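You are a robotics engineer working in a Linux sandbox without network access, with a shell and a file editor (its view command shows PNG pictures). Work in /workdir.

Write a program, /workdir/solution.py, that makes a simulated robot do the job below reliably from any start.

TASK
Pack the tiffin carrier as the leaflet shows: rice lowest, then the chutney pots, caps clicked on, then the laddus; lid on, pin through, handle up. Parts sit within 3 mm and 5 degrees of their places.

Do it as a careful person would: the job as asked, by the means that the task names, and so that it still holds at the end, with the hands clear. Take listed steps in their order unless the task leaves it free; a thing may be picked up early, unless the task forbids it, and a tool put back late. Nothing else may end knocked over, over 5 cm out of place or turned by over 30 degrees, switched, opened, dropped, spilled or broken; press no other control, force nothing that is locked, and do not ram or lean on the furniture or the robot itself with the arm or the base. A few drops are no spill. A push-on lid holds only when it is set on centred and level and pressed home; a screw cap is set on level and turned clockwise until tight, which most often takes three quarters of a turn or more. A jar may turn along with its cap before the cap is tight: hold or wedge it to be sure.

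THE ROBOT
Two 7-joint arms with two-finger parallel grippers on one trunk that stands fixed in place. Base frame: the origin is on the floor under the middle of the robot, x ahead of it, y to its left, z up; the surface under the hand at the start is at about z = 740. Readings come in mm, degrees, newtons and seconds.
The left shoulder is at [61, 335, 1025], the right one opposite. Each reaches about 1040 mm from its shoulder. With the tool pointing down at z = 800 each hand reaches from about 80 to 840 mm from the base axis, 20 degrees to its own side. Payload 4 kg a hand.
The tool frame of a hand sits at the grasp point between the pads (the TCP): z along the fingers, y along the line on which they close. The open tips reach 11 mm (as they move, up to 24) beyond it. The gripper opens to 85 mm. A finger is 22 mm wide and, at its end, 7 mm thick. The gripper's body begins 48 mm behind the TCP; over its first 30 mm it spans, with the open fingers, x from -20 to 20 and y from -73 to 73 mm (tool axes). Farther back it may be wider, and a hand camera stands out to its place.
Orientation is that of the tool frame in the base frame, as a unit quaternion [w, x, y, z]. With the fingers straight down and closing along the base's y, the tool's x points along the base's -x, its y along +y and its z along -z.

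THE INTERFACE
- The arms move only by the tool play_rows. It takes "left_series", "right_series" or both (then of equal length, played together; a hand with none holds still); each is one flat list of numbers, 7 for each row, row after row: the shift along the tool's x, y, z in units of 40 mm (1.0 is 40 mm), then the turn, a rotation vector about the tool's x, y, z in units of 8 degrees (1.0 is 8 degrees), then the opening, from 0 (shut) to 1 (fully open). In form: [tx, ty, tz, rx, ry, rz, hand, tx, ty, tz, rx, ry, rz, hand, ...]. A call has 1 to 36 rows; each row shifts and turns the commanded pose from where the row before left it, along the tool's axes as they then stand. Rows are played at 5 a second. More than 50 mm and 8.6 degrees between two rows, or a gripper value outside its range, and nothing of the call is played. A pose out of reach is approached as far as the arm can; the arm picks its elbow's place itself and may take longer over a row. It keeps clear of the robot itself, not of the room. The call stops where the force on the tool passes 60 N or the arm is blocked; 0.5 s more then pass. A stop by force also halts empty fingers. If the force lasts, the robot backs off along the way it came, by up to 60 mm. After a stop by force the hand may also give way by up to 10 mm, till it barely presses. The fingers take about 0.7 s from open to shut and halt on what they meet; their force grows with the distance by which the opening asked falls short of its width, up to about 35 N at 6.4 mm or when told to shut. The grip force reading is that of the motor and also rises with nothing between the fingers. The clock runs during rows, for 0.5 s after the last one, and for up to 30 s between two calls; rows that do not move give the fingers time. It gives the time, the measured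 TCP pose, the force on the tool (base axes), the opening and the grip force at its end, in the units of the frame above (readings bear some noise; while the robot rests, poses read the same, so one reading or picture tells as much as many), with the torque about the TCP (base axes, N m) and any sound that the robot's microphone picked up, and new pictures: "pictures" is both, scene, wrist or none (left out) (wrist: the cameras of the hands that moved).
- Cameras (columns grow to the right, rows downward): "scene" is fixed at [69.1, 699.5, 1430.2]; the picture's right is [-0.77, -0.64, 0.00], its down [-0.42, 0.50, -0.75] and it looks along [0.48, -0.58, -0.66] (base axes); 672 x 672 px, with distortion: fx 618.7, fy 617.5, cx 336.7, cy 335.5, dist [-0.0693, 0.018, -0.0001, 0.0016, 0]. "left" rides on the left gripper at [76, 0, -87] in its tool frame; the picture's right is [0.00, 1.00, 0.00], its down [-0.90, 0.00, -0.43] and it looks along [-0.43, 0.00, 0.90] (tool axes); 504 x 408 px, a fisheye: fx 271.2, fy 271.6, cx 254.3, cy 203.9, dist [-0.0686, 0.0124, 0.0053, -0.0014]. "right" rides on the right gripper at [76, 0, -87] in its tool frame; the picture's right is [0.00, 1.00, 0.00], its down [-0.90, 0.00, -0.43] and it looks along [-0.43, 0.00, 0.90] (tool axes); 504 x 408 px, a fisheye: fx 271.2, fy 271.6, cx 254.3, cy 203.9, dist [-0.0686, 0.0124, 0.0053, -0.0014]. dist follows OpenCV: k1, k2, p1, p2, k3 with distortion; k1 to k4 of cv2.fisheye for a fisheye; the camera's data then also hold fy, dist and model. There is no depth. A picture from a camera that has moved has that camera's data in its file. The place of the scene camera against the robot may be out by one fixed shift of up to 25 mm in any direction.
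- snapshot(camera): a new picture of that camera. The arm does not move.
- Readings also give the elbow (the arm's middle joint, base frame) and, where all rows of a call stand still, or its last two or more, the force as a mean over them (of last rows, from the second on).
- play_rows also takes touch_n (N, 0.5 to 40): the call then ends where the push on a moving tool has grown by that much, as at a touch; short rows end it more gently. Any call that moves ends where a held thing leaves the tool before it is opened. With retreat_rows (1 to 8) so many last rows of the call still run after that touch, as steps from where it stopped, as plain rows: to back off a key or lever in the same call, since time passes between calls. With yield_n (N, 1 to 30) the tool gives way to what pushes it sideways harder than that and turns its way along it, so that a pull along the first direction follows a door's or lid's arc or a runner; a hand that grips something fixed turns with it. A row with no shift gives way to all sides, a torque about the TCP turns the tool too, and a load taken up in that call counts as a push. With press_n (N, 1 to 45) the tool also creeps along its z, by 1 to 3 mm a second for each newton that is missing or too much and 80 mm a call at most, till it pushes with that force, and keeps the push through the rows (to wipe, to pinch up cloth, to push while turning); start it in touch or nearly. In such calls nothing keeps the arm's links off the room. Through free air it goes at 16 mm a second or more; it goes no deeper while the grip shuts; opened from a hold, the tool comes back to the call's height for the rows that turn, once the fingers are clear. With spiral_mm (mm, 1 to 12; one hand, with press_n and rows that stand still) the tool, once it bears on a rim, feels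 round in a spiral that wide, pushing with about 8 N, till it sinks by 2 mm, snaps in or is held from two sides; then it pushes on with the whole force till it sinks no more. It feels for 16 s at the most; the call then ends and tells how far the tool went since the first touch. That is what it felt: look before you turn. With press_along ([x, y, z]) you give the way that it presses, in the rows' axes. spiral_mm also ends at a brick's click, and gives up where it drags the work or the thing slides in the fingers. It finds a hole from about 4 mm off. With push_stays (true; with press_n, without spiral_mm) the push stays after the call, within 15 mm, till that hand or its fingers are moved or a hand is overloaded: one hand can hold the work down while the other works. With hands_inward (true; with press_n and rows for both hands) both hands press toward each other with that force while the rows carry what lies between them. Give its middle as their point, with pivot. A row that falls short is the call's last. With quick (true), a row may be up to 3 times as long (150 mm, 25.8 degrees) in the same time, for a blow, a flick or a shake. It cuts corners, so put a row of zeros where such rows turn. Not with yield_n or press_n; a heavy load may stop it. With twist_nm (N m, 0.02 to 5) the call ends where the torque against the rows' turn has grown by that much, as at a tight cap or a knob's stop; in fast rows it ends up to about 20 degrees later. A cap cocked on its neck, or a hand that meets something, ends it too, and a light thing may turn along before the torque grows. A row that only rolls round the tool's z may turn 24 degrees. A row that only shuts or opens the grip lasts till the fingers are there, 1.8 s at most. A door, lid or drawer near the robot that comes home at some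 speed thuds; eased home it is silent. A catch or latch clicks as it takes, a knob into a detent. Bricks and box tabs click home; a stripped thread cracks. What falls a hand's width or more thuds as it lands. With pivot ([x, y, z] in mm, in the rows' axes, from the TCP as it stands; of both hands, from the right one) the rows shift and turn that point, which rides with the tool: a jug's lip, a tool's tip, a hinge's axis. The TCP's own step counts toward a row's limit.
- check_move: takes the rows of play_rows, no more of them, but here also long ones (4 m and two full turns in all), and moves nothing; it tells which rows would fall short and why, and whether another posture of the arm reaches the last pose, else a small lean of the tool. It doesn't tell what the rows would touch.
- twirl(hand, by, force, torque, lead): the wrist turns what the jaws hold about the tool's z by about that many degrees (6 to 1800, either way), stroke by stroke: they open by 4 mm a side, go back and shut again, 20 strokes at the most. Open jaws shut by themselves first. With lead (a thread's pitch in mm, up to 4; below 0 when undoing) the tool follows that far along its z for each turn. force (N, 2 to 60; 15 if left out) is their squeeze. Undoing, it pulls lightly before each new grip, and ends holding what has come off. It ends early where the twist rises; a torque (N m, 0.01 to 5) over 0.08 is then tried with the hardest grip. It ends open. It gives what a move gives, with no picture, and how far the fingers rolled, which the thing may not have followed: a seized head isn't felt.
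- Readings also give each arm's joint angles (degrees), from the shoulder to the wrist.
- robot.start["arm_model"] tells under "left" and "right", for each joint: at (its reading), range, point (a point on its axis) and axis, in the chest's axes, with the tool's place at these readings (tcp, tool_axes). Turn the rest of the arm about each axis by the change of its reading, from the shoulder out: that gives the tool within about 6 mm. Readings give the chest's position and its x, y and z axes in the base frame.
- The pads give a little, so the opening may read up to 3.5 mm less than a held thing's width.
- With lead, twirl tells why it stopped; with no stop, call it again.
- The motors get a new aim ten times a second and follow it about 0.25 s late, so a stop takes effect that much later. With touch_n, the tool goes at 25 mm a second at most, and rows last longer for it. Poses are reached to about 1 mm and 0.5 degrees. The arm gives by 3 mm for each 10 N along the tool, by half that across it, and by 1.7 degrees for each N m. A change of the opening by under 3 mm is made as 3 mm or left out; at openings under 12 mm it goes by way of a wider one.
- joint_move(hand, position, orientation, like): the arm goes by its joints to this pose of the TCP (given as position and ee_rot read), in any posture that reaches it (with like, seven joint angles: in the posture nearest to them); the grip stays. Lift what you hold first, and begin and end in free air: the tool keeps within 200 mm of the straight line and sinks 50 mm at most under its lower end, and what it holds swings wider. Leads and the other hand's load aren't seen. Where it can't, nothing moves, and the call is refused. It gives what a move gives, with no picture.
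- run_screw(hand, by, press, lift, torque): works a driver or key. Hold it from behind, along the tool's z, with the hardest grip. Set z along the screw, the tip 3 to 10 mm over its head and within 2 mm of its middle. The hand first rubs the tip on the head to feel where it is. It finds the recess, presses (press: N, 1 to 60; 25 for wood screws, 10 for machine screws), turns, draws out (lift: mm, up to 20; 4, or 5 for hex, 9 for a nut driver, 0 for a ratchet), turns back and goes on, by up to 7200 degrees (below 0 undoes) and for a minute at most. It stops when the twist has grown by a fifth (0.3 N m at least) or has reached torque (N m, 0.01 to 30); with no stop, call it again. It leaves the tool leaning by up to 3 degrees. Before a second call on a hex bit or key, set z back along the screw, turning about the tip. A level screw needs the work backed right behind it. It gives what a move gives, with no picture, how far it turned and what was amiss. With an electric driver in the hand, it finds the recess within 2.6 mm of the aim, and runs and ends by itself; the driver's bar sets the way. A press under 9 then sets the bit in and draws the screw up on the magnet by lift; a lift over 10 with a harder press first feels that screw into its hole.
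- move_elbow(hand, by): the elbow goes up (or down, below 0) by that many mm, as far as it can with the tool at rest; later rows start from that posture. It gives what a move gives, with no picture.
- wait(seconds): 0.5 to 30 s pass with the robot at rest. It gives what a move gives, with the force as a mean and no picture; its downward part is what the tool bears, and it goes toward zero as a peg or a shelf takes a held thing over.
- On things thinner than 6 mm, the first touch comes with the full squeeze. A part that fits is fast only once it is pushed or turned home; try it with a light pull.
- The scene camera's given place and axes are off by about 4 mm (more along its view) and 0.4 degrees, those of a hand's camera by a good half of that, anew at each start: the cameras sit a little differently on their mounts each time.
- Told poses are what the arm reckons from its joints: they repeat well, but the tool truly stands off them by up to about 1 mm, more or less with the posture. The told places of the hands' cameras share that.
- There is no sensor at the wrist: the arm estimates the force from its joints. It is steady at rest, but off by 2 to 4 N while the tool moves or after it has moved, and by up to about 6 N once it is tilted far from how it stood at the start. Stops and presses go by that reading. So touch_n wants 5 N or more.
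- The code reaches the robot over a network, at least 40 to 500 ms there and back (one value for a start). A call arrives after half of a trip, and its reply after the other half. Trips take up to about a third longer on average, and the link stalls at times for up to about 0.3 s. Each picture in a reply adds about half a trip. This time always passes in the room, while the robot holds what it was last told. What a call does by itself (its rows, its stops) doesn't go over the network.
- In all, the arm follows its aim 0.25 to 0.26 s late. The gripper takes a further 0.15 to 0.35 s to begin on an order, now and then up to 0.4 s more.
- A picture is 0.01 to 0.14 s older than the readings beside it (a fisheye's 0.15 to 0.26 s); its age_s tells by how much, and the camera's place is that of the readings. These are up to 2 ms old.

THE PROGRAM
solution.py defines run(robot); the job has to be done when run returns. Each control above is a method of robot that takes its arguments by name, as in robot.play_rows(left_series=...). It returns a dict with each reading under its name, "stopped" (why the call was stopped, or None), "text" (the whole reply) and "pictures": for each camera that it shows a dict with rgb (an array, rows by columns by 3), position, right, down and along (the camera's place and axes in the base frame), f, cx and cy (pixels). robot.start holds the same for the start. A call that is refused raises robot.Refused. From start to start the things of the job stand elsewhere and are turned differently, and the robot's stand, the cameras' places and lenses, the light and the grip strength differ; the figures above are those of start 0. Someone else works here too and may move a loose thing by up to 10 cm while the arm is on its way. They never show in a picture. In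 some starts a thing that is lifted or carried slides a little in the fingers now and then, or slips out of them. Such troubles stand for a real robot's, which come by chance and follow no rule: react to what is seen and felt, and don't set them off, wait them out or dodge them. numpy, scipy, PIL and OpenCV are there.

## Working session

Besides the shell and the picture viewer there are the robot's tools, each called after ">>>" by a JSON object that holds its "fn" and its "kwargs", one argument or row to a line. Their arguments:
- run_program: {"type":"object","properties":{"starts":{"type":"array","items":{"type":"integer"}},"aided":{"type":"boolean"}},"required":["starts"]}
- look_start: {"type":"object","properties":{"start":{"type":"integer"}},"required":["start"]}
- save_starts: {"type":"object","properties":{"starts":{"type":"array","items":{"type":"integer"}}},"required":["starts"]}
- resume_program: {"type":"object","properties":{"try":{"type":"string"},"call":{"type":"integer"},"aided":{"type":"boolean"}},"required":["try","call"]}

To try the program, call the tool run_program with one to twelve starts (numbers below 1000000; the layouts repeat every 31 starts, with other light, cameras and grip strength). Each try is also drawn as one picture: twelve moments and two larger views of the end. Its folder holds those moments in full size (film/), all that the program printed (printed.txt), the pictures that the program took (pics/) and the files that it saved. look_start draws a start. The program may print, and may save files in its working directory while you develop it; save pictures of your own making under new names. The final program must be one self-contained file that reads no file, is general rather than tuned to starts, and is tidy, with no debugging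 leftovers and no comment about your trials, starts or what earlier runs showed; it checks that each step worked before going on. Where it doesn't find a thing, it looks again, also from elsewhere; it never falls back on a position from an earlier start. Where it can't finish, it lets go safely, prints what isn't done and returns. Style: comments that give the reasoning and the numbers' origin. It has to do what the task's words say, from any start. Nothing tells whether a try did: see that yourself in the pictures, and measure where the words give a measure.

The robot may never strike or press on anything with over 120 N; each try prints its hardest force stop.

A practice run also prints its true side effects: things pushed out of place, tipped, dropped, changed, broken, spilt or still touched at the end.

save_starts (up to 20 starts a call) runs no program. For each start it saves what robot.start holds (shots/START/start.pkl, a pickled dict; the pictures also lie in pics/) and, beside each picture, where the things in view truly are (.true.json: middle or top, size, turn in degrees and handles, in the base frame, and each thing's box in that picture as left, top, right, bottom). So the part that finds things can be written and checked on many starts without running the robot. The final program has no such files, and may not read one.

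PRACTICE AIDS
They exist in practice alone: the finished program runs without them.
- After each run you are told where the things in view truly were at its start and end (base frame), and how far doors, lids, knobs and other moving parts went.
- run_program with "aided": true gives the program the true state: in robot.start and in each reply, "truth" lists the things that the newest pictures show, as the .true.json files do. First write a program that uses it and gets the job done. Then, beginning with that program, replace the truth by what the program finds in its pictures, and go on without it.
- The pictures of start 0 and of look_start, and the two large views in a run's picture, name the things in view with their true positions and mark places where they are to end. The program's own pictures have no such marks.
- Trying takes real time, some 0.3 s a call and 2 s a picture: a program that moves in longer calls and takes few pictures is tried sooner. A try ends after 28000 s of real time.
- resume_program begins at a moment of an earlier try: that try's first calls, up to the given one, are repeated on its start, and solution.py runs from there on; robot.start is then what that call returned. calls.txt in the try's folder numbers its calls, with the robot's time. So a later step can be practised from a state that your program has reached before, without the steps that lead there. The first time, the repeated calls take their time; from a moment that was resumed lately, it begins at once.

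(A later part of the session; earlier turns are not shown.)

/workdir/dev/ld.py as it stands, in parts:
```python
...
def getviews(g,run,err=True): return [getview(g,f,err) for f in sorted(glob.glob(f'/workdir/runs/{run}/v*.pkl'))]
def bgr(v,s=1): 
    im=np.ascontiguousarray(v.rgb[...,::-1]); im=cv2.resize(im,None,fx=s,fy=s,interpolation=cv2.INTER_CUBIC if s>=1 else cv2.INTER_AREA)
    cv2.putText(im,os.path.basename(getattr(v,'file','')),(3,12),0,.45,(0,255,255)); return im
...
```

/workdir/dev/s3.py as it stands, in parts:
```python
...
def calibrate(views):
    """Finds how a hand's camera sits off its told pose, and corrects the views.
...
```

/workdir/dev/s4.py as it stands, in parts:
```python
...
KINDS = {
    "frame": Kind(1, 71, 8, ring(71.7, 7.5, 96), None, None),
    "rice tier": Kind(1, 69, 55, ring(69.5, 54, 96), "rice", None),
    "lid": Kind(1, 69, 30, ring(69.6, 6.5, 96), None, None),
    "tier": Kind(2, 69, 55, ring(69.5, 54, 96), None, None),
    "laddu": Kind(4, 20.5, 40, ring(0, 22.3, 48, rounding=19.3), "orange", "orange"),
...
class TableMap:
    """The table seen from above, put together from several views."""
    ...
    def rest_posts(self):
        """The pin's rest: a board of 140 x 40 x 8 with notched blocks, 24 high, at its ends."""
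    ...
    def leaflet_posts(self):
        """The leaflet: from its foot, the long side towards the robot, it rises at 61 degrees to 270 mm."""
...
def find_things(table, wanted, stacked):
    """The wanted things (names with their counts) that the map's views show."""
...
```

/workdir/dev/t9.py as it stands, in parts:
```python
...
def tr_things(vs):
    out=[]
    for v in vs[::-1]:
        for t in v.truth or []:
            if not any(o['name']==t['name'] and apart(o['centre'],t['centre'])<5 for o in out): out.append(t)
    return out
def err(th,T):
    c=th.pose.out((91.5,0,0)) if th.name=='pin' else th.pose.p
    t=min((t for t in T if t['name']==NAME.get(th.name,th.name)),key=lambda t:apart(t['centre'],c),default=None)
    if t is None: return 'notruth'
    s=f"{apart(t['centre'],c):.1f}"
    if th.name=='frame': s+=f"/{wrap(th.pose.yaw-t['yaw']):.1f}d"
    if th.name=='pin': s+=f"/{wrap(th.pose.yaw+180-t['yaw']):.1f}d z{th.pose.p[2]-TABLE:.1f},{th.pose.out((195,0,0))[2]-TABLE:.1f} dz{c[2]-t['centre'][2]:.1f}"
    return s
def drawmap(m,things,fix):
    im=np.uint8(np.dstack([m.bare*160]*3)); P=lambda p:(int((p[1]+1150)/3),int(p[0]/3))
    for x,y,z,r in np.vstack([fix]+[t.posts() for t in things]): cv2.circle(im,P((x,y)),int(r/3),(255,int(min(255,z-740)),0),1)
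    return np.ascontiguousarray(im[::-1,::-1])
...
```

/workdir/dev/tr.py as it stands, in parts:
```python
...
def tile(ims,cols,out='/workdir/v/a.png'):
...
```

```bash
cd /workdir/dev && cat s4.py
```

```text
# ------------------------------------------------------------------ things
# All sizes were measured on the things, in pictures and by the fingers' opening.

FLOOR, PITCH = 2.6, 50.0   # the lowest tier's foot stands this high, each next one by PITCH higher
TIER_FLOOR = 6.4           # a tier's floor over its foot
FRAME_TOP, HOLE_Z, HINGE_Z, UPRIGHT_X = 207.0, 188.5, 200.5, 73.0
HANDLE_REACH, FOLDED, RAISED = 99.7, -10.0, 90.0
PIN_TIP, PIN_HEAD, PIN_SLOPE = 195.5, 8.3, 1.55  # tip from the head's middle, head's radius, slope as it lies


def handle_line(degrees, raised):
    """Points of the handle's arch in frame axes, the handle raised from level by an angle."""
    x, y, _ = polar(1, np.asarray(degrees, float)).T
    return np.outer(79 * x, X) + np.outer(HANDLE_REACH * y ** 0.71, turn(X, raised) @ Y) + HINGE_Z * Z


def handle_outline(raised):
    wire = np.concatenate([np.arange(1, 10, 1.5), np.arange(11, 68, 3)])
    return np.vstack([rod(handle_line(wire, raised), 1.9), rod(handle_line(180 - wire, raised), 1.9),
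                      rod(handle_line(np.arange(74, 107, 4), raised), 5.5)])


def pin_outline():
    """The pin's origin is the middle of its head, its x towards the tip."""
    ends = [ring(PIN_HEAD - 0.5, x, 24)[:, (2, 0, 1, 5, 3, 4, 6, 7)] for x in (-12.5, 12.5)]
    return np.vstack([rod(np.outer(np.linspace(-10, 10, 10), X), PIN_HEAD),
                      rod(np.outer(np.linspace(18, PIN_TIP - 4, 36), X), 2.4), *ends])


# `colour` fills the outline; `border` is the colour whose border the outline follows (None: any edge).
Kind = namedtuple("Kind", "count radius height outline colour border")
KINDS = {
    "frame": Kind(1, 71, 8, ring(71.7, 7.5, 96), None, None),
    "rice tier": Kind(1, 69, 55, ring(69.5, 54, 96), "rice", None),
    "lid": Kind(1, 69, 30, ring(69.6, 6.5, 96), None, None),
    "tier": Kind(2, 69, 55, ring(69.5, 54, 96), None, None),
    "laddu": Kind(4, 20.5, 40, ring(0, 22.3, 48, rounding=19.3), "orange", "orange"),
    "cap": Kind(3, 26.5, 11, ring(27, 11, 48, wall=10), "blue", "blue"),
    "red pot": Kind(1, 23, 30, ring(22.5, 29, 48), "red", "red"),
    "green pot": Kind(1, 23, 30, ring(22.5, 29, 48), "green", "green"),
    "white pot": Kind(1, 23, 30, ring(22.5, 29, 48), "grey", None),
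    "pin": Kind(1, PIN_HEAD, PIN_HEAD, pin_outline(), "red", None),
}
SURE = 0.25  # mean edge strength: a true outline has 0.4 to 0.65, a chance one under 0.2


class Thing:
    """A loose thing; its pose is that of the middle of its foot."""

    def __init__(self, name, pose):
        self.name, self.kind, self.pose = name, KINDS[name], pose
        self.shape = name.split()[-1]
        self.outline, self.strength = self.kind.outline, 0.0

    def fit(self, views, freedoms):
        """Moves the thing to where the views show it. Returns whether they do."""
        pose, self.strength = fit_outline(self.outline, self.kind.border, self.pose, views, freedoms)
        if self.strength > SURE:
            self.pose = pose
        return self.strength > SURE

    def refit(self, views, by):
        return self.fit(views, shifts(by, X, Y))

    def locate(self, views):
        """Finds the whole pose from a rough place."""
        return self.refit(views, 8)

    def posts(self):
        steps = {"laddu": ((27, 20.5), (35, 16), (40, 9)), "lid": ((13, 69), (30, 14))}
        return placed(self.pose, np.array([(0, 0, *step) for step in
                                           steps.get(self.name, [(self.kind.height, self.kind.radius)])]))

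    def underside(self):
        """Balls, in the thing's own axes, that stand for it while it is carried."""
        return np.array([(*p, 0) for p in polar(self.kind.radius, np.arange(0, 360, 10))])

    def best_of(self, poses, views):
        self.pose = max(poses, key=lambda pose: evidence(self.outline, None, pose, views, grain=2)[0][0])


class Frame(Thing):
    """The carrier's frame with what is stacked in it: up to three tiers, then the lid."""

    def __init__(self, name, pose, stacked=0):
        super().__init__(name, pose)
        self.stack(stacked)

    def stack(self, stacked, raised=FOLDED):
        self.stacked, self.raised = stacked, raised
        top = KINDS[("frame", "tier", "tier", "tier", "lid")[stacked]]
        foot = FLOOR + PITCH * (stacked - 1) if stacked else 0
        self.rim, self.top = top.outline + np.eye(8)[2] * foot, foot + top.height
        heights = np.linspace(max(self.top, 100), FRAME_TOP - 5, 8)
        sides = [edge(np.outer(heights, Z) + (x * UPRIGHT_X, y * 9.7, 0), np.tile(s * Z, (8, 1)), 1.6)
                 for x, y, s in product((-1, 1), repeat=3)]
        self.outline = np.vstack([self.rim, handle_outline(raised), *sides])

    def refit(self, views, by):
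        return self.fit(views, shifts(by, X, Y) + turns(0.8 * by, Z))

    def locate(self, views):
        middle = fit_outline(self.rim, None, self.pose, views, shifts(8, X, Y))[0].p
        self.best_of([standing(middle, yaw) for yaw in range(0, 360, 3)], views)
        return self.refit(views, 4)

    def posts(self):
        """The top tier is an open ring, so the fingers may go into it."""
        arch = handle_line(np.arange(1, 180, 2.5), self.raised)
        thick = np.where(np.abs(arch[:, :1]) < 28, 5.5, 2)
        rows = [np.hstack([arch + thick * Z, thick]),
                [(x * UPRIGHT_X, y, FRAME_TOP, 1.6) for x in (-1, 1) for y in np.linspace(-9.5, 9.5, 7)],
                [(*point, 1.2) for point in polar(68, np.arange(0, 360, 3), self.rim[0, 2] + 1)]]
        if self.stacked == 4:
            rows.append([(0, 0, self.top, 14), (0, 0, self.top - 18, 62)])
        return placed(self.pose, np.vstack(rows))


class Pin(Thing):
    """The locking pin, which may lie flat or with one end up on something."""

    @staticmethod
    def lying(p, yaw, slope=PIN_SLOPE, z=PIN_HEAD):
        return Pose(at_height(p, TABLE + z), turn(Z, yaw) @ turn(Y, slope))

    @property
    def is_flat(self):
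        return np.all(self.pose.out([0 * X, PIN_TIP * X])[:, 2] - TABLE < (PIN_HEAD + 3, 7))

    def refit(self, views, by):
        return self.fit(views, shifts(by, X, Y) + turns(0.5 * by, Z))

    def locate(self, views):
        self.best_of([self.lying(self.pose.p, yaw, s, 14) for yaw in range(0, 360, 2) for s in (3, -4)], views)
        for size in (8, 3):
            freedoms = shifts(size, X, Y, Z) + turns(size / 2, Z, self.pose.R[:, 1])
            self.pose = fit_outline(self.outline, None, self.pose, views, freedoms)[0]
        if self.is_flat:
            self.pose = self.lying(self.pose.p, self.pose.yaw)
        return self.refit(views, 3)

    def posts(self):
        line = self.pose.out(np.outer(np.arange(-6, PIN_TIP, 6), X))
        thick = np.where(np.arange(len(line))[:, None] < 3, PIN_HEAD + 1, 3)
        return np.hstack([line + thick * Z, thick])

    def underside(self):
        return np.array([(x, 0, 0, PIN_HEAD if x < 12 else 2.5) for x in np.arange(-6, PIN_TIP, 6)])


class TableMap:
    """The table seen from above, put together from several views."""

    STEP = 3.0

    def __init__(self, views):
        self.views, self.levels = views, {}
        self.grid = level_grid((0, -1150), (1200, 900), self.STEP, TABLE)
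        self.bare = self.level(0)["table"]
        self.on_table = np.zeros(self.bare.shape, np.uint8)
        cells = cv2.findNonZero(cv2.erode(np.uint8(self.bare > 0.5), self.disc(9)))
        if cells is None:
            raise Trouble("the table is not to be seen")
        cv2.fillConvexPoly(self.on_table, cv2.convexHull(cells), 1)

    def level(self, z):
        """For each colour, how surely each spot at a height has it. Slanting views count less."""
        z = 8 * round(z / 8)
        if z not in self.levels:
            points, total, weights = self.grid + z * Z, 0, 1e-3
            for v in self.views:
                pixels = v.project(points)
                weight = values(v.shown, pixels) * np.float32(unit(v.camera.p - points)[..., 2] - 0.45).clip(0)
                total, weights = total + weight * [values(v.shares[c], pixels) for c in COLOURS], weights + weight
            self.levels[z] = dict(zip(COLOURS, total / weights))
        return self.levels[z]

    def cells(self, points):
        """The map's index of each point."""
        steps = np.round((points[..., :2] - self.grid[0, 0, :2]) / self.STEP).astype(int)
        return tuple(np.clip(steps[..., i], 0, self.bare.shape[i] - 1) for i in (0, 1))

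    def disc(self, outer, inner=-1.0):
        cells = int(outer / self.STEP)
        far = self.STEP * np.hypot(*np.mgrid[-cells:cells + 1, -cells:cells + 1])
        return np.uint8((far <= outer) & (far > inner))

    def mean(self, image, outer, inner=-1.0):
        kernel = self.disc(outer, inner)
        return cv2.filter2D(image, -1, kernel / kernel.sum())

    def spots(self, thing):
        """Places where a patch of the thing's size and colour lies within bare table, best first."""
        kind, pin = thing.kind, thing.name == "pin"
        share = self.level(16 if pin else thing.outline[0, 2])
        inside = share[kind.colour] if kind.colour else 1 - share["table"]
        around = 1 - inside if pin else share["table"]
        match = self.mean(inside, 0.85 * kind.radius) * self.mean(around, kind.radius + 12, kind.radius + 3) ** 2
        peaks = (match * self.on_table > 0.12) & (match == cv2.dilate(match, self.disc(kind.radius + 6)))
        return [(self.grid[peaks][i], match[peaks][i]) for i in np.argsort(-match[peaks])[:kind.count + 6]]

    def patch(self, image, least_width):
        """The cells of the largest patch on the table that is at least this wide, or None."""
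        mask = cv2.morphologyEx(np.uint8(image * self.on_table > 0.6), cv2.MORPH_OPEN, np.ones([least_width // 3] * 2))
        count, labels, stats, _ = cv2.connectedComponentsWithStats(mask)
        return np.float32(self.grid[labels == 1 + stats[1:, 4].argmax()][:, :2]) if count > 1 else None

    def rest_posts(self):
        """The pin's rest: a board of 140 x 40 x 8 with notched blocks, 24 high, at its ends."""
        cells = self.patch(sum(self.level(8)[colour] for colour in ("wood", "orange", "red")), 21)
        if cells is None:
            return np.zeros((0, 4))
        middle, sides, angle = cv2.minAreaRect(cells)
        rest = standing((*middle, TABLE), angle + 90 * (sides[1] > sides[0]))
        return placed(rest, np.array([(x, y, 25 if abs(x) > 50 else 8, 7) for x in range(-64, 65, 8) for y in (-14, 0, 14)]))

    def leaflet_posts(self):
        """The leaflet: from its foot, the long side towards the robot, it rises at 61 degrees to 270 mm."""
        cells = self.patch(self.bare < 0.25, 45)
        if cells is None:
            return np.zeros((0, 4))
        corners = cv2.approxPolyDP(cv2.convexHull(cells), 6, True)[:, 0]
        a, b = min(zip(corners, np.roll(corners, 1, 0)),
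                   key=lambda side: np.linalg.norm(side[0] + side[1]) / 2 - min(apart(*side), 350))
        leaflet = standing((*a, TABLE), heading(a - b) + 90)
        behind, along = ((cells - a) @ leaflet.R[:2, :2]).T
        foot = along[behind < 40]
        return placed(leaflet, np.array([(x, y, min(1.8 * x + 8, 275), 9) for x in range(6, 170, 12)
                                         for y in np.linspace(foot.min(), foot.max(), 36)]))


def find_things(table, wanted, stacked):
    """The wanted things (names with their counts) that the map's views show."""
    found = []
    for name in KINDS:
        make = {"frame": partial(Frame, stacked=stacked), "pin": Pin}.get(name, Thing)
        candidates = []
        for p, match in table.spots(make(name, standing(Z))) if wanted[name] else ():
            thing = make(name, standing(p))
            # The pin alone may lie over another thing, but its head can't be the red pot.
            if all(apart(p, other.pose.p) > other.kind.radius + thing.kind.radius - 10 for other in found) \
                    and thing.locate(table.views):
                candidates.append((thing.strength * match ** 0.5, thing))
        for _, thing in sorted(candidates, key=lambda c: -c[0]):
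            same = [other for other in found if other.name == name]
            if len(same) < wanted[name] and all(apart(thing.pose.p, o.pose.p) > 30 for o in same):
                found.append(thing)
    return found
```

```bash
cd /workdir/dev && cat s5.py && cat e16.py dbg.py ld.py
```

```text
# ---------------------------------------------------------------- planning

Step = namedtuple("Step", "name place")                      # the place of the thing's foot, in frame axes
Hold = namedtuple("Hold", "tool opening width release")      # the tool's pose in the thing's axes; openings
Fitting = namedtuple("Fitting", "hold place entry")          # a way into the frame: from place + entry to place
Stand = namedtuple("Stand", "arm thing hold pose slant")     # a thing's pose at which an arm can take or leave it

POT_SLOTS = {"green pot": 90, "red pot": 210, "white pot": 330}  # as in the leaflet's view from above
STEPS = [Step("rice tier", FLOOR * Z), Step("tier", (FLOOR + PITCH) * Z),
         *(Step(name, polar(36.5, slot, FLOOR + PITCH + TIER_FLOOR)) for name, slot in POT_SLOTS.items()),
         *(Step("cap", polar(36.5, slot, FLOOR + PITCH + TIER_FLOOR + 22)) for slot in POT_SLOTS.values()),
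         Step("tier", (FLOOR + 2 * PITCH) * Z),
         *(Step("laddu", polar(40, slot, FLOOR + 2 * PITCH + TIER_FLOOR)) for slot in (45, 135, 225, 315)),
         Step("lid", (FLOOR + 3 * PITCH) * Z), Step("pin", np.array([91.5, 0, HOLE_Z]))]

# The point that the pads close on, how far it lies behind their tips, the
# opening on the way in, the thing's width there, and the opening to let go.
GRIPS = {"tier": ((0, 67.3, 42), 13, 26, 3.5, 18), "lid": ((0, 0, 25), 8, 50, 27, 45),
         "pot": ((0, 0, 22), 7, 64, 46, 51), "cap": ((0, 0, 8), 3.6, 72, 52.5, 58),
         "laddu": ((0, 0, 20), 8, 60, 39, 46), "frame": ((UPRIGHT_X, -15, 188), 13, 24, 3, 20)}


def make_hold(point, R, depth, opening, width, release):
    """The hold is raised as far as it takes to keep the fingers 1.2 mm off the table."""
    tool = tips_at(point + depth * R[:, 2], R, width)
    lowest = tool.out(hand_balls(round(width))[:, :3])[:, 2].min()
    return Hold(tool.moved(max(1.2 - lowest, 0) * Z), opening, width, release)


def round_hold(shape, lean, side=1):
    point, *sizes = GRIPS[shape]
    return make_hold(np.multiply(point, (1, side, 1)), pointing_down(0, lean), *sizes)


def pin_hold(along, yaw, lean, roll=0):
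    """A hold on the head or, further along, on the shaft; the roll is about the pin."""
    pin = Pin.lying(0 * X, 0).moved(-TABLE * Z)
    sizes = (4, 30, 16.6, 28) if along < 12 else (4, 15, 4.6, 15)
    hold = make_hold(pin.out(along * X), turn(X, roll) @ pointing_down(yaw, lean), *sizes)
    return hold._replace(tool=pin.inverse() @ hold.tool)


@lru_cache(None)
def table_holds(shape):
    """Holds for moving a thing about on the table, the surest first."""
    if shape == "frame":
        # An upright's faces are pinched beside the handle's hinge.
        point, *sizes = GRIPS[shape]
        return [make_hold(np.add(np.multiply(point, (x, 1, 1)), 0.2 * lean * Y), turn(X, lean) @ pointing_down(yaw), *sizes)
                for lean in (0, 20) for x in (1, -1) for yaw in (90, 270)]
    if shape == "pin":
        # A pin that lies far off and across the arm can only be reached with a roll, which the head is too low for.
        ways = [(0, lean, 0) for lean in (0, 15, 30, 40)] + [(along, lean, 0) for along in (30, 75) for lean in (0, 25)]
        ways += [(30, 15, 10), (30, 0, 15), (30, 0, 22)]
        return [pin_hold(along, yaw, a, b) for along, lean, roll in ways for yaw in (0, 180)
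                for a in {lean, -lean} for b in {roll, -roll}]
    return [round_hold(shape, lean, side) for lean in (0, -15, -25, 15, -35, 25, -42)
            for side in ((1, -1) if shape == "tier" else (1,))]


def fittings(step):
    """The ways to bring the step's thing to its place, the roomiest first.

    They were found by testing the hand's shape against the frame, the tier
    and the neighbours; each leaves 3 mm or more. Fingers close along the
    tier's wall, and the wrist leans to the middle to miss the uprights.
    """
    shape, slot = step.name.split()[-1], heading(step.place)
    if shape == "pin":
        # The lean keeps the hand behind the head and off the upright.
        entry = (UPRIGHT_X + 14 + PIN_TIP - step.place[0]) * X
        return [Fitting(pin_hold(-4, 0, 30), standing(step.place, 180), entry)]
    if shape == "tier":
        # Held on the side away from the handle, with the camera towards one upright or the other.
        ways = [(90 + side * (90 - yaw), lean, side) for side in (-1, 1)
                for yaw, lean in ((12, 0), (-8, -15), (-15, -25), (22, 15), (-28, -35), (25, 25))]
    elif shape == "lid":
        ways = [(yaw, lean, 1) for lean in (0, -15, -25, -35) for yaw in range(0, 360, 45)]
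    elif shape == "laddu":
        skew = -8 * np.sign(step.place[0] * step.place[1])
        ways = [(slot + 180 + skew / 2, -20, 1), (slot + 180 + skew, -11, 1), (slot + skew, 11, 1)]
    elif step.place[1] > 0:
        ways = [(slot, 6, 1), (slot + 180, -15, 1), (slot + 180, -25, 1)]
    else:
        ways = [(slot + 180, lean, 1) for lean in (-15, -10, -22)]
    return [Fitting(round_hold(shape, lean, side), standing(step.place, yaw), (FRAME_TOP + 10 - step.place[2]) * Z)
            for yaw, lean, side in ways]


FITTINGS = [fittings(step) for step in STEPS]


def fitting_ease(arm, frame_pose, fitting):
    tool = fitting.place @ fitting.hold.tool
    return min(arm.ease(frame_pose @ tool), arm.ease(frame_pose @ tool.moved(fitting.entry)))


def handle_grasp(frame_pose, R, raised):
    """The pads hold the handle's 11 mm grip 9 mm behind their tips."""
    return frame_pose @ tips_at(handle_line([90], raised)[0] + 9 * R[:, 2], R, 11)


def handle_ways(arms, frame_pose):
    """Arms and tool axes (in frame axes) that can swing the handle up, the most upright first."""
    for (roll, lean), arm, yaw in product(((0, 0), (20, 0), (-20, 0), (0, 20), (0, -20)), arms, (0, 180)):
        R = turn(X, roll) @ pointing_down(yaw, lean)
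        if all(arm.ease(handle_grasp(frame_pose, R, raised).moved(over * Z)) > 1
               for raised, over in ((FOLDED, 0), (FOLDED, 45), (40, 0), (RAISED, 20))):
            yield arm, R


class Scene:
    """What stands on the table, and where the arms can take and leave things."""

    def __init__(self, table, things, arms):
        self.table, self.arms = table, arms
        self.frame = next(t for t in things if t.name == "frame")
        self.loose = [t for t in things if t is not self.frame]
        self.fixtures = [posts for posts in (table.rest_posts(), table.leaflet_posts()) if len(posts)]

    def obstacles(self, *but):
        return self.fixtures + [t.posts() for t in (self.frame, *self.loose) if t not in but]

    def top(self, thing):
        """The TCP's height for carrying the thing. The frame need only clear the tiers."""
        return TABLE + 272 if thing is self.frame else CRUISE

    def room(self, stand, obstacles):
        """The least gap on the way up from a stand. What the load starts on or beside doesn't count."""
        arm, thing, hold = stand[:3]
        load = placed(hold.tool.inverse(), thing.underside())
        least = 20
        for n, pose in enumerate(arm.ascent(stand.pose @ hold.tool, stand.slant, self.top(thing))):
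            least = min(least, clearance(arm.balls(pose, hold.opening), obstacles))
            if n > 2:
                least = min(least, clearance(placed(pose, load), obstacles) + 2)
            if least < 3:
                break
        return least

    def best_stand(self, stands, enough=12):
        """The first of the stands with enough room, else the roomiest with 3 mm, else None."""
        best, most = None, 3
        for stand in stands:
            for slant in (False, True)[:1 + (stand.hold.tool.R[2, 2] > -0.99)]:
                room = self.room(stand._replace(slant=slant), self.obstacles(stand.thing))
                if room > most:
                    best, most = stand._replace(slant=slant), room + 1
                if room >= enough:
                    return best
        return best

    def stands(self, arm, thing, hold, pose):
        """The stands within reach for a thing at a pose, the easiest first. Round things may be taken from any side."""
        poses = [pose] if thing.shape in ("frame", "pin") else [standing(pose.p, yaw) for yaw in range(0, 360, 12)]
        rated = [(arm.ease(pose @ hold.tool), n) for n, pose in enumerate(poses)]
        return [Stand(arm, thing, hold, poses[n], False) for ease, n in sorted(rated, reverse=True) if ease > 1]

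    def usable(self, number, frame_pose, least=1):
        return [(arm, fitting) for fitting in FITTINGS[number] for arm in self.arms
                if fitting_ease(arm, frame_pose, fitting) > least]

    def direct_way(self, number, places):
        """A stand at one of the places (thing, pose) and a fitting that go together, or None."""
        options = [(fitting, stand) for arm, fitting in self.usable(number, self.frame.pose)
                   for thing, pose in places for stand in self.stands(arm, thing, fitting.hold, pose)]
        stand = self.best_stand(stand for _, stand in options)
        return stand and (stand, next(f for f, s in options if s.hold is stand.hold))

    def gaps(self, obstacles):
        """For each cell of the table's map, its distance to the nearest obstacle or edge."""
        free = self.table.on_table.copy()
        for x, y, _, radius in np.vstack(obstacles):
            row, column = self.table.cells(np.array([x, y]))
            cv2.circle(free, (int(column), int(row)), int(radius / self.table.STEP), 0, -1)
        return cv2.distanceTransform(free, cv2.DIST_L2, 5) * self.table.STEP

    def free_poses(self, thing, arm, kept=()):
        """Poses for the thing on free table, roomy ones in the arm's easy reach first."""
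        frame = np.array([(*self.frame.pose.p, 150)])  # the hand needs this much round the frame's middle
        gaps = self.gaps([*self.obstacles(thing), frame, *kept])
        points, rated = self.table.grid[::7, ::7].reshape(-1, 3), []
        points = points[gaps[::7, ::7].ravel() > thing.kind.radius + 12]
        for yaw in range(0, 360, 30) if thing.shape == "pin" else (0,):
            balls = placed(standing(0 * Z, yaw), thing.underside())
            gap = (gaps[self.table.cells(points[:, None] + balls[:, :3])] - balls[:, 3]).min(1)
            merit = np.minimum(gap, 50) - np.abs(np.linalg.norm(flat(points - arm.shoulder), axis=1) - 500) / 8
            rated += [(m, p, yaw) for m, p, g in zip(merit, points, gap) if g > 12]
        rated.sort(key=lambda r: -r[0])
        return [Pin.lying(p, yaw) if thing.shape == "pin" else standing(p) for _, p, yaw in rated[:150]]

    def free_stand(self, arm, thing, hold, near, kept=(), then=None):
        """Where the arm can leave a thing that it holds, near an arm and fit for the step `then`, or None."""
        for pose in self.free_poses(thing, near, kept):
            stand = self.best_stand(self.stands(arm, thing, hold, pose)[:5])
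            if stand and (then is None or self.direct_way(then, [(thing, pose)])):
                return stand

    def way_aside(self, thing, kept=(), then=None):
        """Stands to take a thing and to leave it on free table, or None."""
        take = self.best_stand((stand for hold in table_holds(thing.shape) for arm in self.arms
                                for stand in self.stands(arm, thing, hold, thing.pose)), enough=8)
        packers = [arm for arm, _ in self.usable(then, self.frame.pose)] if then is not None else []
        if take:
            near = packers[0] if packers and take.arm not in packers else take.arm
            leave = self.free_stand(take.arm, thing, take.hold, near, kept, then)
            return leave and (take, leave)

    def suits(self, frame_pose, done, least):
        """Whether the steps to come can be done with the frame there, each by the arm on its things' side."""
        for number in range(done, len(STEPS)):
            big = KINDS[STEPS[number].name].radius > 50
            alike = [t.pose.p for t in self.loose if (t.kind.radius > 50) == big] or [frame_pose.p]
            arm = min(self.arms, key=lambda a: apart(a.shoulder, np.mean(alike, 0)))
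            if not any(fitting_ease(arm, frame_pose, fitting) > least for fitting in FITTINGS[number]):
                return False
        return any(handle_ways(self.arms, frame_pose))

    def in_the_way(self, p):
        return [t for t in self.loose if clearance(np.array([(*p, 71)]), [t.posts()]) < 12]

    def frame_goal(self, done):
        """The pose for the frame that suits all steps and takes the least work."""
        here, gaps = self.frame.pose, self.gaps(self.fixtures)
        points = np.vstack([here.p, self.table.grid[::5, ::5][gaps[::5, ::5] > 78]])
        cost = np.linalg.norm(points - here.p, axis=1) / 100
        for thing in self.loose:
            posts = thing.posts()
            gap = (cdist(points[:, :2], posts[:, :2]) - posts[:, 3]).min(1) - 71
            # Things in the way must be moved first, and near ones are hard to take.
            cost += (gap < 12) * (6 if thing.kind.radius > 50 else 3) + np.clip((60 - gap) / 30, 0, 1.6)
        yaws = here.yaw + np.array(sorted(range(-180, 180, 10), key=abs))
        for p in points[np.argsort(cost)]:
            # No fitting for the slots nearest to the arm reaches further than 660 mm.
            if min(apart(p, arm.shoulder) for arm in self.arms) < 660:
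                for yaw in yaws:
                    if self.suits(standing(p, yaw), done, 4):
                        return standing(p, yaw)
        raise Trouble("there is no place for the frame within reach")

    def frame_way(self, goal):
        """Stands to take the frame and leave it at the goal, or turned as near to that as one hold allows."""
        takes = [self.best_stand(self.stands(arm, self.frame, hold, self.frame.pose))
                 for hold in table_holds("frame") for arm in self.arms]
        for short in sorted(range(-150, 180, 30), key=abs):
            for take in filter(None, takes):
                leave = self.best_stand(self.stands(take.arm, self.frame, take.hold, standing(goal.p, goal.yaw + short)))
                if leave:
                    return take, leave
        raise Trouble("the frame can't be reached")
def run(robot):
    rig=Rig(robot)
    for a in rig.arms: a.unwind()
    views={a:[] for a in rig.arms}
    def look(a,*st,**k): a.travel(*st,**k); views[a].append(a.look())
    for a in (rig.left,rig.right):
        for b,r,roll,lean in ((22,380,0,-20),(22,600,0,-20),(-18,600,0,-20),(-18,380,0,-20),(0,500,100,0),(0,500,-100,0)):
            look(a,a.station(b*a.side,r,1040,-roll*a.side*-1,lean))
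        a.travel(a.parking)
    m=TableMap(views[rig.left]+views[rig.right])
    for a in rig.arms:
        st=[s for s in (a.station(62*a.side,r,1040,0,-20) for r in (600,380)) if m.on_table[m.cells(s.p)]]
        for s in st: look(a,s)
        if st: a.travel(a.parking)
    print(len(views[rig.left]),len(views[rig.right]))
import pickle
_call=Rig.call
_N=[0]
def _logged(self,control,**a):
    r=_call(self,control,**a); _N[0]+=1
    with open('log.txt','a') as f:
        f.write(f"#{_N[0]} {control} { {k:(v if not k.endswith('series') else len(v)//7) for k,v in a.items()} }\n{r['text']}\n")
    return r
Rig.call=_logged
_look=Arm.look
def _l(self):
    v=_look(self); v.tag=_N[0]
    p=dict(self.rig.reading['pictures'][self.name])
    pickle.dump(dict(pic=p,p=v.tool.p,R=v.tool.R,w=v.width,err=self.mount_error,mount=self.mount,hand=self.name,truth=self.rig.reading.get('truth')),open(f'v{_N[0]:03d}.pkl','wb'))
    return v
Arm.look=_l

_init=Rig.__init__
def _i(self,robot):
    if 'arm_model' not in robot.start: robot.start['arm_model']={h:{'point':[[60,330*k,-128],[60,330*k,0]]} for h,k in(('left',1),('right',-1))}
    _init(self,robot)
Rig.__init__=_i
import sys,glob,pickle,os; sys.path.insert(0,'/workdir/dev')
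from tr import *
def use(g,*files):
    for f in files: exec(compile(open('/workdir/dev/'+f).read(),f,'exec'),g)
def getview(g,f,err=True):
    d=pickle.load(open(f,'rb')); v=g['View'](d['pic'],g['Pose'](d['p'],d['R']),d['w'],d.get('mount',np.array([75.7,0,-87])),d['err'] if err else np.zeros(6)); v.hand=d['hand']; v.truth=d.get('truth'); v.file=f; return v
def getviews(g,run,err=True): return [getview(g,f,err) for f in sorted(glob.glob(f'/workdir/runs/{run}/v*.pkl'))]
def bgr(v,s=1): 
    im=np.ascontiguousarray(v.rgb[...,::-1]); im=cv2.resize(im,None,fx=s,fy=s,interpolation=cv2.INTER_CUBIC if s>=1 else cv2.INTER_AREA)
    cv2.putText(im,os.path.basename(getattr(v,'file','')),(3,12),0,.45,(0,255,255)); return im
def dots(im,v,P,s=1,col=(0,0,255),r=0):
    for x,y in (v.project(P).reshape(-1,2)+.5)*s-.5:
        if abs(x)<5000 and abs(y)<5000: cv2.circle(im,(int(round(x)),int(round(y))),r,col,-1)
```

>>> {"fn": "run_program", "kwargs": {
  "starts": [0,25,26,30],
  "aided": true
}}

```text
start 0: the program ran to its end; ended at 68 s after 30 calls; force stops 0; side effects: none; picture: runs/022_start0/film.png
truly, at the start (base frame, mm): tiffin frame middle [541.0, 25.0, 843.0], turned -68.0 degrees; rice tier middle [484.0, 221.0, 767.0], turned -100.0 degrees; tiffin tier middle [650.0, 235.0, 767.0], turned -90.0 degrees; tiffin tier middle [650.0, 405.0, 767.0], turned -90.0 degrees; chutney pot middle [433.0, -400.0, 755.0], turned -136.0 degrees; chutney pot middle [593.0, -144.0, 755.0], turned 180.0 degrees; chutney pot middle [602.0, -240.0, 755.0], turned -132.0 degrees; laddu middle [423.0, -117.0, 759.0], turned -32.0 degrees; laddu middle [511.0, -195.0, 759.0], turned 76.0 degrees; laddu middle [575.0, -357.0, 759.0], turned 78.0 degrees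; laddu middle [503.0, -298.0, 759.0], turned 54.0 degrees; tiffin lid middle [469.0, 425.0, 755.0], turned -46.0 degrees; locking pin middle [832.0, -250.0, 746.0], turned 166.0 degrees; blue pot cap middle [694.0, -82.0, 745.0], turned 152.0 degrees; blue pot cap middle [378.0, 46.0, 745.0], turned 14.0 degrees; blue pot cap middle [426.0, -266.0, 745.0], turned 156.0 degrees
truly, at the end (base frame, mm): tiffin frame middle [541.0, 25.0, 843.0], turned -68.0 degrees; rice tier middle [484.0, 221.0, 767.0], turned -100.0 degrees; tiffin tier middle [650.0, 235.0, 767.0], turned -90.0 degrees; tiffin tier middle [650.0, 405.0, 767.0], turned -90.0 degrees; chutney pot middle [433.0, -400.0, 755.0], turned -136.0 degrees; chutney pot middle [593.0, -144.0, 755.0], turned 180.0 degrees; chutney pot middle [602.0, -240.0, 755.0], turned -132.0 degrees; laddu middle [423.0, -117.0, 759.0], turned -32.0 degrees; laddu middle [511.0, -195.0, 759.0], turned 76.0 degrees; laddu middle [575.0, -357.0, 759.0], turned 78.0 degrees; laddu middle [503.0, -298.0, 759.0], turned 54.0 degrees; tiffin lid middle [469.0, 425.0, 755.0], turned -46.0 degrees; locking pin middle [832.0, -250.0, 746.0], turned 166.0 degrees; blue pot cap middle [694.0, -82.0, 745.0], turned 152.0 degrees; blue pot cap middle [378.0, 46.0, 745.0], turned 14.0 degrees; blue pot cap middle [426.0, -266.0, 745.0], turned 156.0 degrees
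6 6

start 25: the program ran to its end; ended at 97 s after 35 calls; force stops 0; side effects: none; picture: runs/022_start25/film.png
truly, at the start (base frame, mm): tiffin frame middle [493.0, -507.0, 843.0], turned 26.0 degrees; rice tier middle [539.0, -266.0, 767.0], turned -133.0 degrees; tiffin tier middle [664.0, -398.0, 767.0], turned -148.0 degrees; tiffin tier middle [837.0, -277.0, 767.0], turned -126.0 degrees; chutney pot middle [612.0, -609.0, 755.0], turned -1.0 degrees; chutney pot middle [148.0, -733.0, 755.0], turned 80.0 degrees; chutney pot middle [341.0, -428.0, 755.0], turned -167.0 degrees; laddu middle [295.0, -651.0, 759.0], turned 150.0 degrees; laddu middle [203.0, -678.0, 759.0], turned -140.0 degrees; laddu middle [561.0, -769.0, 759.0], turned -28.0 degrees; laddu middle [219.0, -793.0, 759.0], turned -172.0 degrees; tiffin lid middle [683.0, -145.0, 755.0], turned -142.0 degrees; locking pin middle [366.0, -698.0, 762.0], turned -128.0 degrees; blue pot cap middle [430.0, -365.0, 745.0], turned -77.0 degrees; blue pot cap middle [95.0, -666.0, 745.0], turned 169.0 degrees; blue pot cap middle [232.0, -553.0, 745.0], turned 119.0 degrees
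truly, at the end (base frame, mm): tiffin frame middle [493.0, -507.0, 843.0], turned 26.0 degrees; rice tier middle [539.0, -266.0, 767.0], turned -133.0 degrees; tiffin tier middle [664.0, -398.0, 767.0], turned -148.0 degrees; tiffin tier middle [837.0, -277.0, 767.0], turned -126.0 degrees; chutney pot middle [612.0, -609.0, 755.0], turned -1.0 degrees; chutney pot middle [148.0, -733.0, 755.0], turned 80.0 degrees; chutney pot middle [341.0, -428.0, 755.0], turned -167.0 degrees; laddu middle [295.0, -651.0, 759.0], turned 150.0 degrees; laddu middle [203.0, -678.0, 759.0], turned -140.0 degrees; laddu middle [561.0, -769.0, 759.0], turned -28.0 degrees; laddu middle [219.0, -793.0, 759.0], turned -172.0 degrees; tiffin lid middle [683.0, -145.0, 755.0], turned -142.0 degrees; locking pin middle [366.0, -698.0, 762.0], turned -128.0 degrees; blue pot cap middle [430.0, -365.0, 745.0], turned -77.0 degrees; blue pot cap middle [95.0, -666.0, 745.0], turned 169.0 degrees; blue pot cap middle [232.0, -553.0, 745.0], turned 119.0 degrees
6 8

start 26: the program ran to its end; ended at 83 s after 30 calls; force stops 0; side effects: none; picture: runs/022_start26/film.png
truly, at the start (base frame, mm): tiffin frame middle [558.0, -83.0, 843.0], turned 127.0 degrees; rice tier middle [485.0, 143.0, 767.0], turned -87.0 degrees; tiffin tier middle [655.0, 136.0, 767.0], turned -87.0 degrees; tiffin tier middle [658.0, 345.0, 767.0], turned -67.0 degrees; chutney pot middle [711.0, -399.0, 755.0], turned 153.0 degrees; chutney pot middle [598.0, -577.0, 755.0], turned 111.0 degrees; chutney pot middle [406.0, -397.0, 755.0], turned -39.0 degrees; laddu middle [599.0, -251.0, 759.0], turned 43.0 degrees; laddu middle [756.0, -22.0, 759.0], turned 33.0 degrees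; laddu middle [565.0, -388.0, 759.0], turned -89.0 degrees; laddu middle [452.0, -275.0, 759.0], turned 121.0 degrees; tiffin lid middle [467.0, 330.0, 755.0], turned -89.0 degrees; locking pin middle [850.0, -175.0, 746.0], turned 113.0 degrees; blue pot cap middle [403.0, -133.0, 745.0], turned -102.0 degrees; blue pot cap middle [525.0, -282.0, 745.0], turned 83.0 degrees; blue pot cap middle [510.0, -498.0, 745.0], turned 151.0 degrees
truly, at the end (base frame, mm): tiffin frame middle [558.0, -83.0, 843.0], turned 127.0 degrees; rice tier middle [485.0, 143.0, 767.0], turned -87.0 degrees; tiffin tier middle [655.0, 136.0, 767.0], turned -87.0 degrees; tiffin tier middle [658.0, 345.0, 767.0], turned -67.0 degrees; chutney pot middle [711.0, -399.0, 755.0], turned 153.0 degrees; chutney pot middle [598.0, -577.0, 755.0], turned 111.0 degrees; chutney pot middle [406.0, -397.0, 755.0], turned -39.0 degrees; laddu middle [599.0, -251.0, 759.0], turned 43.0 degrees; laddu middle [756.0, -22.0, 759.0], turned 33.0 degrees; laddu middle [565.0, -388.0, 759.0], turned -89.0 degrees; laddu middle [452.0, -275.0, 759.0], turned 121.0 degrees; tiffin lid middle [467.0, 330.0, 755.0], turned -89.0 degrees; locking pin middle [850.0, -175.0, 746.0], turned 113.0 degrees; blue pot cap middle [403.0, -133.0, 745.0], turned -102.0 degrees; blue pot cap middle [525.0, -282.0, 745.0], turned 83.0 degrees; blue pot cap middle [510.0, -498.0, 745.0], turned 151.0 degrees
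6 6

start 30: the program ran to its end; ended at 77 s after 30 calls; force stops 0; side effects: none; picture: runs/022_start30/film.png
truly, at the start (base frame, mm): tiffin frame middle [568.0, 50.0, 843.0], turned -90.0 degrees; rice tier middle [474.0, 219.0, 767.0], turned -93.0 degrees; tiffin tier middle [710.0, 234.0, 767.0], turned -74.0 degrees; tiffin tier middle [675.0, 419.0, 767.0], turned -81.0 degrees; chutney pot middle [724.0, 101.0, 755.0], turned 77.0 degrees; chutney pot middle [458.0, -127.0, 755.0], turned 19.0 degrees; chutney pot middle [554.0, -161.0, 755.0], turned 129.0 degrees; laddu middle [435.0, -310.0, 759.0], turned 40.0 degrees; laddu middle [443.0, -388.0, 759.0], turned -52.0 degrees; laddu middle [672.0, -251.0, 759.0], turned 60.0 degrees; laddu middle [573.0, -355.0, 759.0], turned -87.0 degrees; tiffin lid middle [449.0, 407.0, 755.0], turned -141.0 degrees; locking pin middle [881.0, -195.0, 746.0], turned 96.0 degrees; blue pot cap middle [443.0, 62.0, 745.0], turned -142.0 degrees; blue pot cap middle [531.0, -262.0, 745.0], turned -144.0 degrees; blue pot cap middle [672.0, -397.0, 745.0], turned 127.0 degrees
truly, at the end (base frame, mm): tiffin frame middle [568.0, 50.0, 843.0], turned -90.0 degrees; rice tier middle [474.0, 219.0, 767.0], turned -93.0 degrees; tiffin tier middle [710.0, 234.0, 767.0], turned -74.0 degrees; tiffin tier middle [675.0, 419.0, 767.0], turned -81.0 degrees; chutney pot middle [724.0, 101.0, 755.0], turned 77.0 degrees; chutney pot middle [458.0, -127.0, 755.0], turned 19.0 degrees; chutney pot middle [554.0, -161.0, 755.0], turned 129.0 degrees; laddu middle [435.0, -310.0, 759.0], turned 40.0 degrees; laddu middle [443.0, -388.0, 759.0], turned -52.0 degrees; laddu middle [672.0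, -251.0, 759.0], turned 60.0 degrees; laddu middle [573.0, -355.0, 759.0], turned -87.0 degrees; tiffin lid middle [449.0, 407.0, 755.0], turned -141.0 degrees; locking pin middle [881.0, -195.0, 746.0], turned 96.0 degrees; blue pot cap middle [443.0, 62.0, 745.0], turned -142.0 degrees; blue pot cap middle [531.0, -262.0, 745.0], turned -144.0 degrees; blue pot cap middle [672.0, -397.0, 745.0], turned 127.0 degrees
6 6
```

```bash
cd /workdir/dev && cat t9.py tr.py && sed -n 1,30p plan5.py
```

```text
from ld import *
use(globals(),'s1.py','s3.py','s4.py')
import time
np.set_printoptions(precision=1,suppress=True,linewidth=170)
NAME={'frame':'tiffin frame','tier':'tiffin tier','lid':'tiffin lid','cap':'blue pot cap','pin':'locking pin','red pot':'chutney pot','green pot':'chutney pot','white pot':'chutney pot'}
def tr_things(vs):
    out=[]
    for v in vs[::-1]:
        for t in v.truth or []:
            if not any(o['name']==t['name'] and apart(o['centre'],t['centre'])<5 for o in out): out.append(t)
    return out
def err(th,T):
    c=th.pose.out((91.5,0,0)) if th.name=='pin' else th.pose.p
    t=min((t for t in T if t['name']==NAME.get(th.name,th.name)),key=lambda t:apart(t['centre'],c),default=None)
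    if t is None: return 'notruth'
    s=f"{apart(t['centre'],c):.1f}"
    if th.name=='frame': s+=f"/{wrap(th.pose.yaw-t['yaw']):.1f}d"
    if th.name=='pin': s+=f"/{wrap(th.pose.yaw+180-t['yaw']):.1f}d z{th.pose.p[2]-TABLE:.1f},{th.pose.out((195,0,0))[2]-TABLE:.1f} dz{c[2]-t['centre'][2]:.1f}"
    return s
def drawmap(m,things,fix):
    im=np.uint8(np.dstack([m.bare*160]*3)); P=lambda p:(int((p[1]+1150)/3),int(p[0]/3))
    for x,y,z,r in np.vstack([fix]+[t.posts() for t in things]): cv2.circle(im,P((x,y)),int(r/3),(255,int(min(255,z-740)),0),1)
    return np.ascontiguousarray(im[::-1,::-1])
if __name__=='__main__':
  ims=[]
  for s in (2,11,13,17,10,22):
    vs=getviews(globals(),f'020_start{s}'); T=tr_things(vs)
    for h in('left','right'):
        w=[v for v in vs if v.hand==h]
        if calibrate(w[:-2]) is None: print('no cal',h)
    vs=[vs[i] for i in (0,1,2,3,8,9,10,11,12,13)]; t0=time.time()
    m=TableMap(vs); th=find_things(m,{k:v.count for k,v in KINDS.items()},0); fix=np.vstack([m.rest_posts(),m.leaflet_posts()])
    print(s,len(th),f'{time.time()-t0:.1f}s',' '.join(f"{t.name}:{t.strength:.2f}:{err(t,T)}" for t in th))
    ims.append(drawmap(m,th,fix))
  tile(ims,3)
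import json,pickle,glob
def truth(i):
    out=[]
    for c in ('scene','right','left'):
        for t in json.load(open(f'/workdir/shots/{i}/pics/000_{c}.true.json'))['things']:
            if not any(o['name']==t['name'] and o['centre']==t['centre'] for o in out): out.append(t)
    return out
def start(i): return pickle.load(open(f'/workdir/shots/{i}/start.pkl','rb'))
import numpy as np
def tri(cs,uvs):
    A=0;b=0
    for c,u in zip(cs,uvs):
        d=c.rays(u); M=np.eye(3)-np.outer(d,d); A=A+M; b=b+M@c.pos
    return np.linalg.solve(A,b)
def load(f): return pickle.load(open(f,'rb'))
import cv2
def plane(c,o,eu,ev,ur,vr,s=6,grid=10,gam=0.8):
    U,V=np.meshgrid(ur[0]+np.arange(int((ur[1]-ur[0])*s))/s,vr[1]-np.arange(int((vr[1]-vr[0])*s))/s)
    m=c.project(np.array(o,float)+U[...,None]*np.array(eu,float)+V[...,None]*np.array(ev,float)).astype(np.float32)
    im=cv2.remap(c.rgb,m[...,0],m[...,1],cv2.INTER_CUBIC); im=np.ascontiguousarray((255*(im/255.)**gam).astype(np.uint8)[...,::-1])
    us=[u for u in range(-1000,1100,grid) if ur[0]<=u<ur[1]]; vs=[v for v in range(-1000,1100,grid) if vr[0]<v<=vr[1]]
    for u in us:
        for v in vs: cv2.circle(im,(int((u-ur[0])*s),int((vr[1]-v)*s)),1,(0,255,255),-1)
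        cv2.putText(im,str(u),(int((u-ur[0])*s)-8,10),0,.35,(0,255,255))
    for v in vs: cv2.putText(im,str(v),(0,int((vr[1]-v)*s)+3),0,.35,(0,255,255))
    return im
def tile(ims,cols,out='/workdir/v/a.png'):
    rows=[ims[i:i+cols] for i in range(0,len(ims),cols)]
    W=np.zeros((sum(max(i.shape[0] for i in r) for r in rows),max(sum(i.shape[1] for i in r) for r in rows),3),np.uint8); y=0
    for r in rows:
        x=0
        for i in r: W[y:y+i.shape[0],x:x+i.shape[1]]=i; x+=i.shape[1]
        y+=max(i.shape[0] for i in r)
    cv2.imwrite(out,W)
from plan3 import *
use(globals(),'s2.py')
class R0:
    reading={'chest position':[0,0,1024.5],'arm_model':{h:{'point':[[61,335*k,-128],[60,330*k,0]]} for h,k in(('left',1),('right',-1))}}
A=Arm(R0,'right')
def f(name,p,opts):
    return [(standing(p,yaw)@grip(name,lean,side),FRAME_TOP+10-p[2]) for yaw,lean,side in opts]
OPS={}
for s in(210,330): OPS[f'pot{s}']=f('pot',polar(36.5,s,59),[(s+180,l,0) for l in(-10,-15,-25)])
OPS['pot90']=f('pot',polar(36.5,90,59),[(270,l,0) for l in(-15,-25,-35)]+[(90,l,0) for l in(5,15,25)])
for s in(45,135,225,315): OPS[f'lad{s}']=f('laddu',polar(40,s,109),[(s+180,l,0) for l in(-15,-25)]+[(s,15,0)])
Gp=Pose((0,0,0),turn(Y,PIN_SLOPE)).inverse()@tips_at(np.array([-2,0,-1.6]),pointing_down(0,30),16.6)
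def pinop(): return [Pose((x,0,HOLE_Z),turn(Z,180))@Gp for x in(91,74.5+PIN_TIP+12)]
def hop(yaw,lean,roll): return [tips_at(handle_line([90],a)[0]+9*R[:,2],R,11) for a in(-10,40,90) for R in[turn(X,roll)@pointing_down(yaw,lean)]]
print('a*   '+' '.join(f'{k:>6}' for k in list(OPS)+['pin','handle','all']))
for a in range(0,360,15):
    row=[]
    def maxD(ok): 
        good=[D for D in range(400,800,10) if ok(standing(at_height(A.shoulder+polar(D,20),TABLE),200-a))]
        return max(good) if good else 0
    for k,o in OPS.items(): row.append(maxD(lambda F:any(min(A.ease(F@T),A.ease((F@T).moved(up*Z)))>=0 for T,up in o)))
    row.append(maxD(lambda F:min(A.ease(F@T) for T in pinop())>=0))
    row.append(maxD(lambda F:any(min(A.ease(F@T) for T in hop(y,l,r))>=0 for y in(0,180) for l in(0,-20,20) for r in(0,-20,20))))
    print(f'{a:4d} '+' '.join(f'{x:6d}' for x in row+[min(row)]))
```

```bash
cd /workdir/dev && cat > t10.py <<'E'
from t9 import *
import sys
ims=[]
for s in (0,25,26,30):
    vs=getviews(globals(),f'022_start{s}'); T=tr_things(vs); t0=time.time()
    for h in('left','right'):
        w=[v for v in vs if v.hand==h]
        e=calibrate(w); print(h,e,end='; ')
    t1=time.time()
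    m=TableMap(vs); th=find_things(m,{k:v.count for k,v in KINDS.items()},0); fix=np.vstack([m.rest_posts(),m.leaflet_posts()])
    print(s,len(th),f'{t1-t0:.1f}s {time.time()-t1:.1f}s',' '.join(f"{t.name}:{t.strength:.2f}:{err(t,T)}" for t in th))
    ims.append(drawmap(m,th,fix))
    if s==0: keep=vs
tile(ims,2)
tile([bgr(v,.7) for v in keep],4,'/workdir/v/b.png')
E
python3 t10.py
```

```text
left [ 0.2  2.9  1.4  0.1  0.1 -0.1]; right [ 0.5 -1.8  0.6 -0.1 -0.2  0.2]; 0 16 2.4s 13.2s frame:0.37:0.7/0.1d rice tier:0.44:0.4 lid:0.52:0.6 tier:0.54:0.3 tier:0.51:0.5 laddu:0.66:1.1 laddu:0.65:0.7 laddu:0.61:1.2 laddu:0.66:0.3 cap:0.68:0.6 cap:0.69:0.4 cap:0.58:0.9 red pot:0.57:1.9 green pot:0.58:1.0 white pot:0.54:0.9 pin:0.37:1.2/0.1d z8.3,3.0 dz-0.2
left None; right [-0.7  2.1 -1.8  0.   0.  -0.1]; 25 16 1.6s 9.8s frame:0.40:1.3/-0.1d rice tier:0.48:0.4 lid:0.48:0.5 tier:0.49:0.4 tier:0.48:0.5 laddu:0.65:1.1 laddu:0.67:0.6 laddu:0.63:0.5 laddu:0.66:0.5 cap:0.68:0.9 cap:0.66:1.4 cap:0.58:0.7 red pot:0.65:0.7 green pot:0.60:0.7 white pot:0.41:1.0 pin:0.43:0.9/-0.1d z21.7,23.7 dz0.7
left [-2.4  3.1  5.6 -0.3  0.   0. ]; right [1.4 3.6 7.7 0.3 0.2 0.2]; 26 16 2.8s 10.0s frame:0.35:1.6/-1.0d rice tier:0.45:0.3 lid:0.48:1.1 tier:0.48:0.8 tier:0.44:0.7 laddu:0.64:1.8 laddu:0.65:1.9 laddu:0.63:1.6 laddu:0.66:1.5 cap:0.68:2.3 cap:0.64:1.7 cap:0.64:0.7 red pot:0.67:2.6 green pot:0.62:2.5 white pot:0.50:2.0 pin:0.39:2.0/-0.3d z8.3,3.0 dz-0.2
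left [-1.4  0.6  2.1 -0.2 -0.1 -0.2]; right [ 3.1  0.2  0.8 -0.2  0.1 -0. ]; 30 16 2.4s 10.9s frame:0.37:0.7/0.3d rice tier:0.46:1.3 lid:0.46:0.7 tier:0.49:1.5 tier:0.46:1.3 laddu:0.66:1.0 laddu:0.64:0.7 laddu:0.67:1.0 laddu:0.67:0.9 cap:0.68:0.5 cap:0.69:0.9 cap:0.64:1.0 red pot:0.63:0.9 green pot:0.61:1.5 white pot:0.47:1.0 pin:0.43:1.8/-0.2d z8.3,3.0 dz-0.2
```

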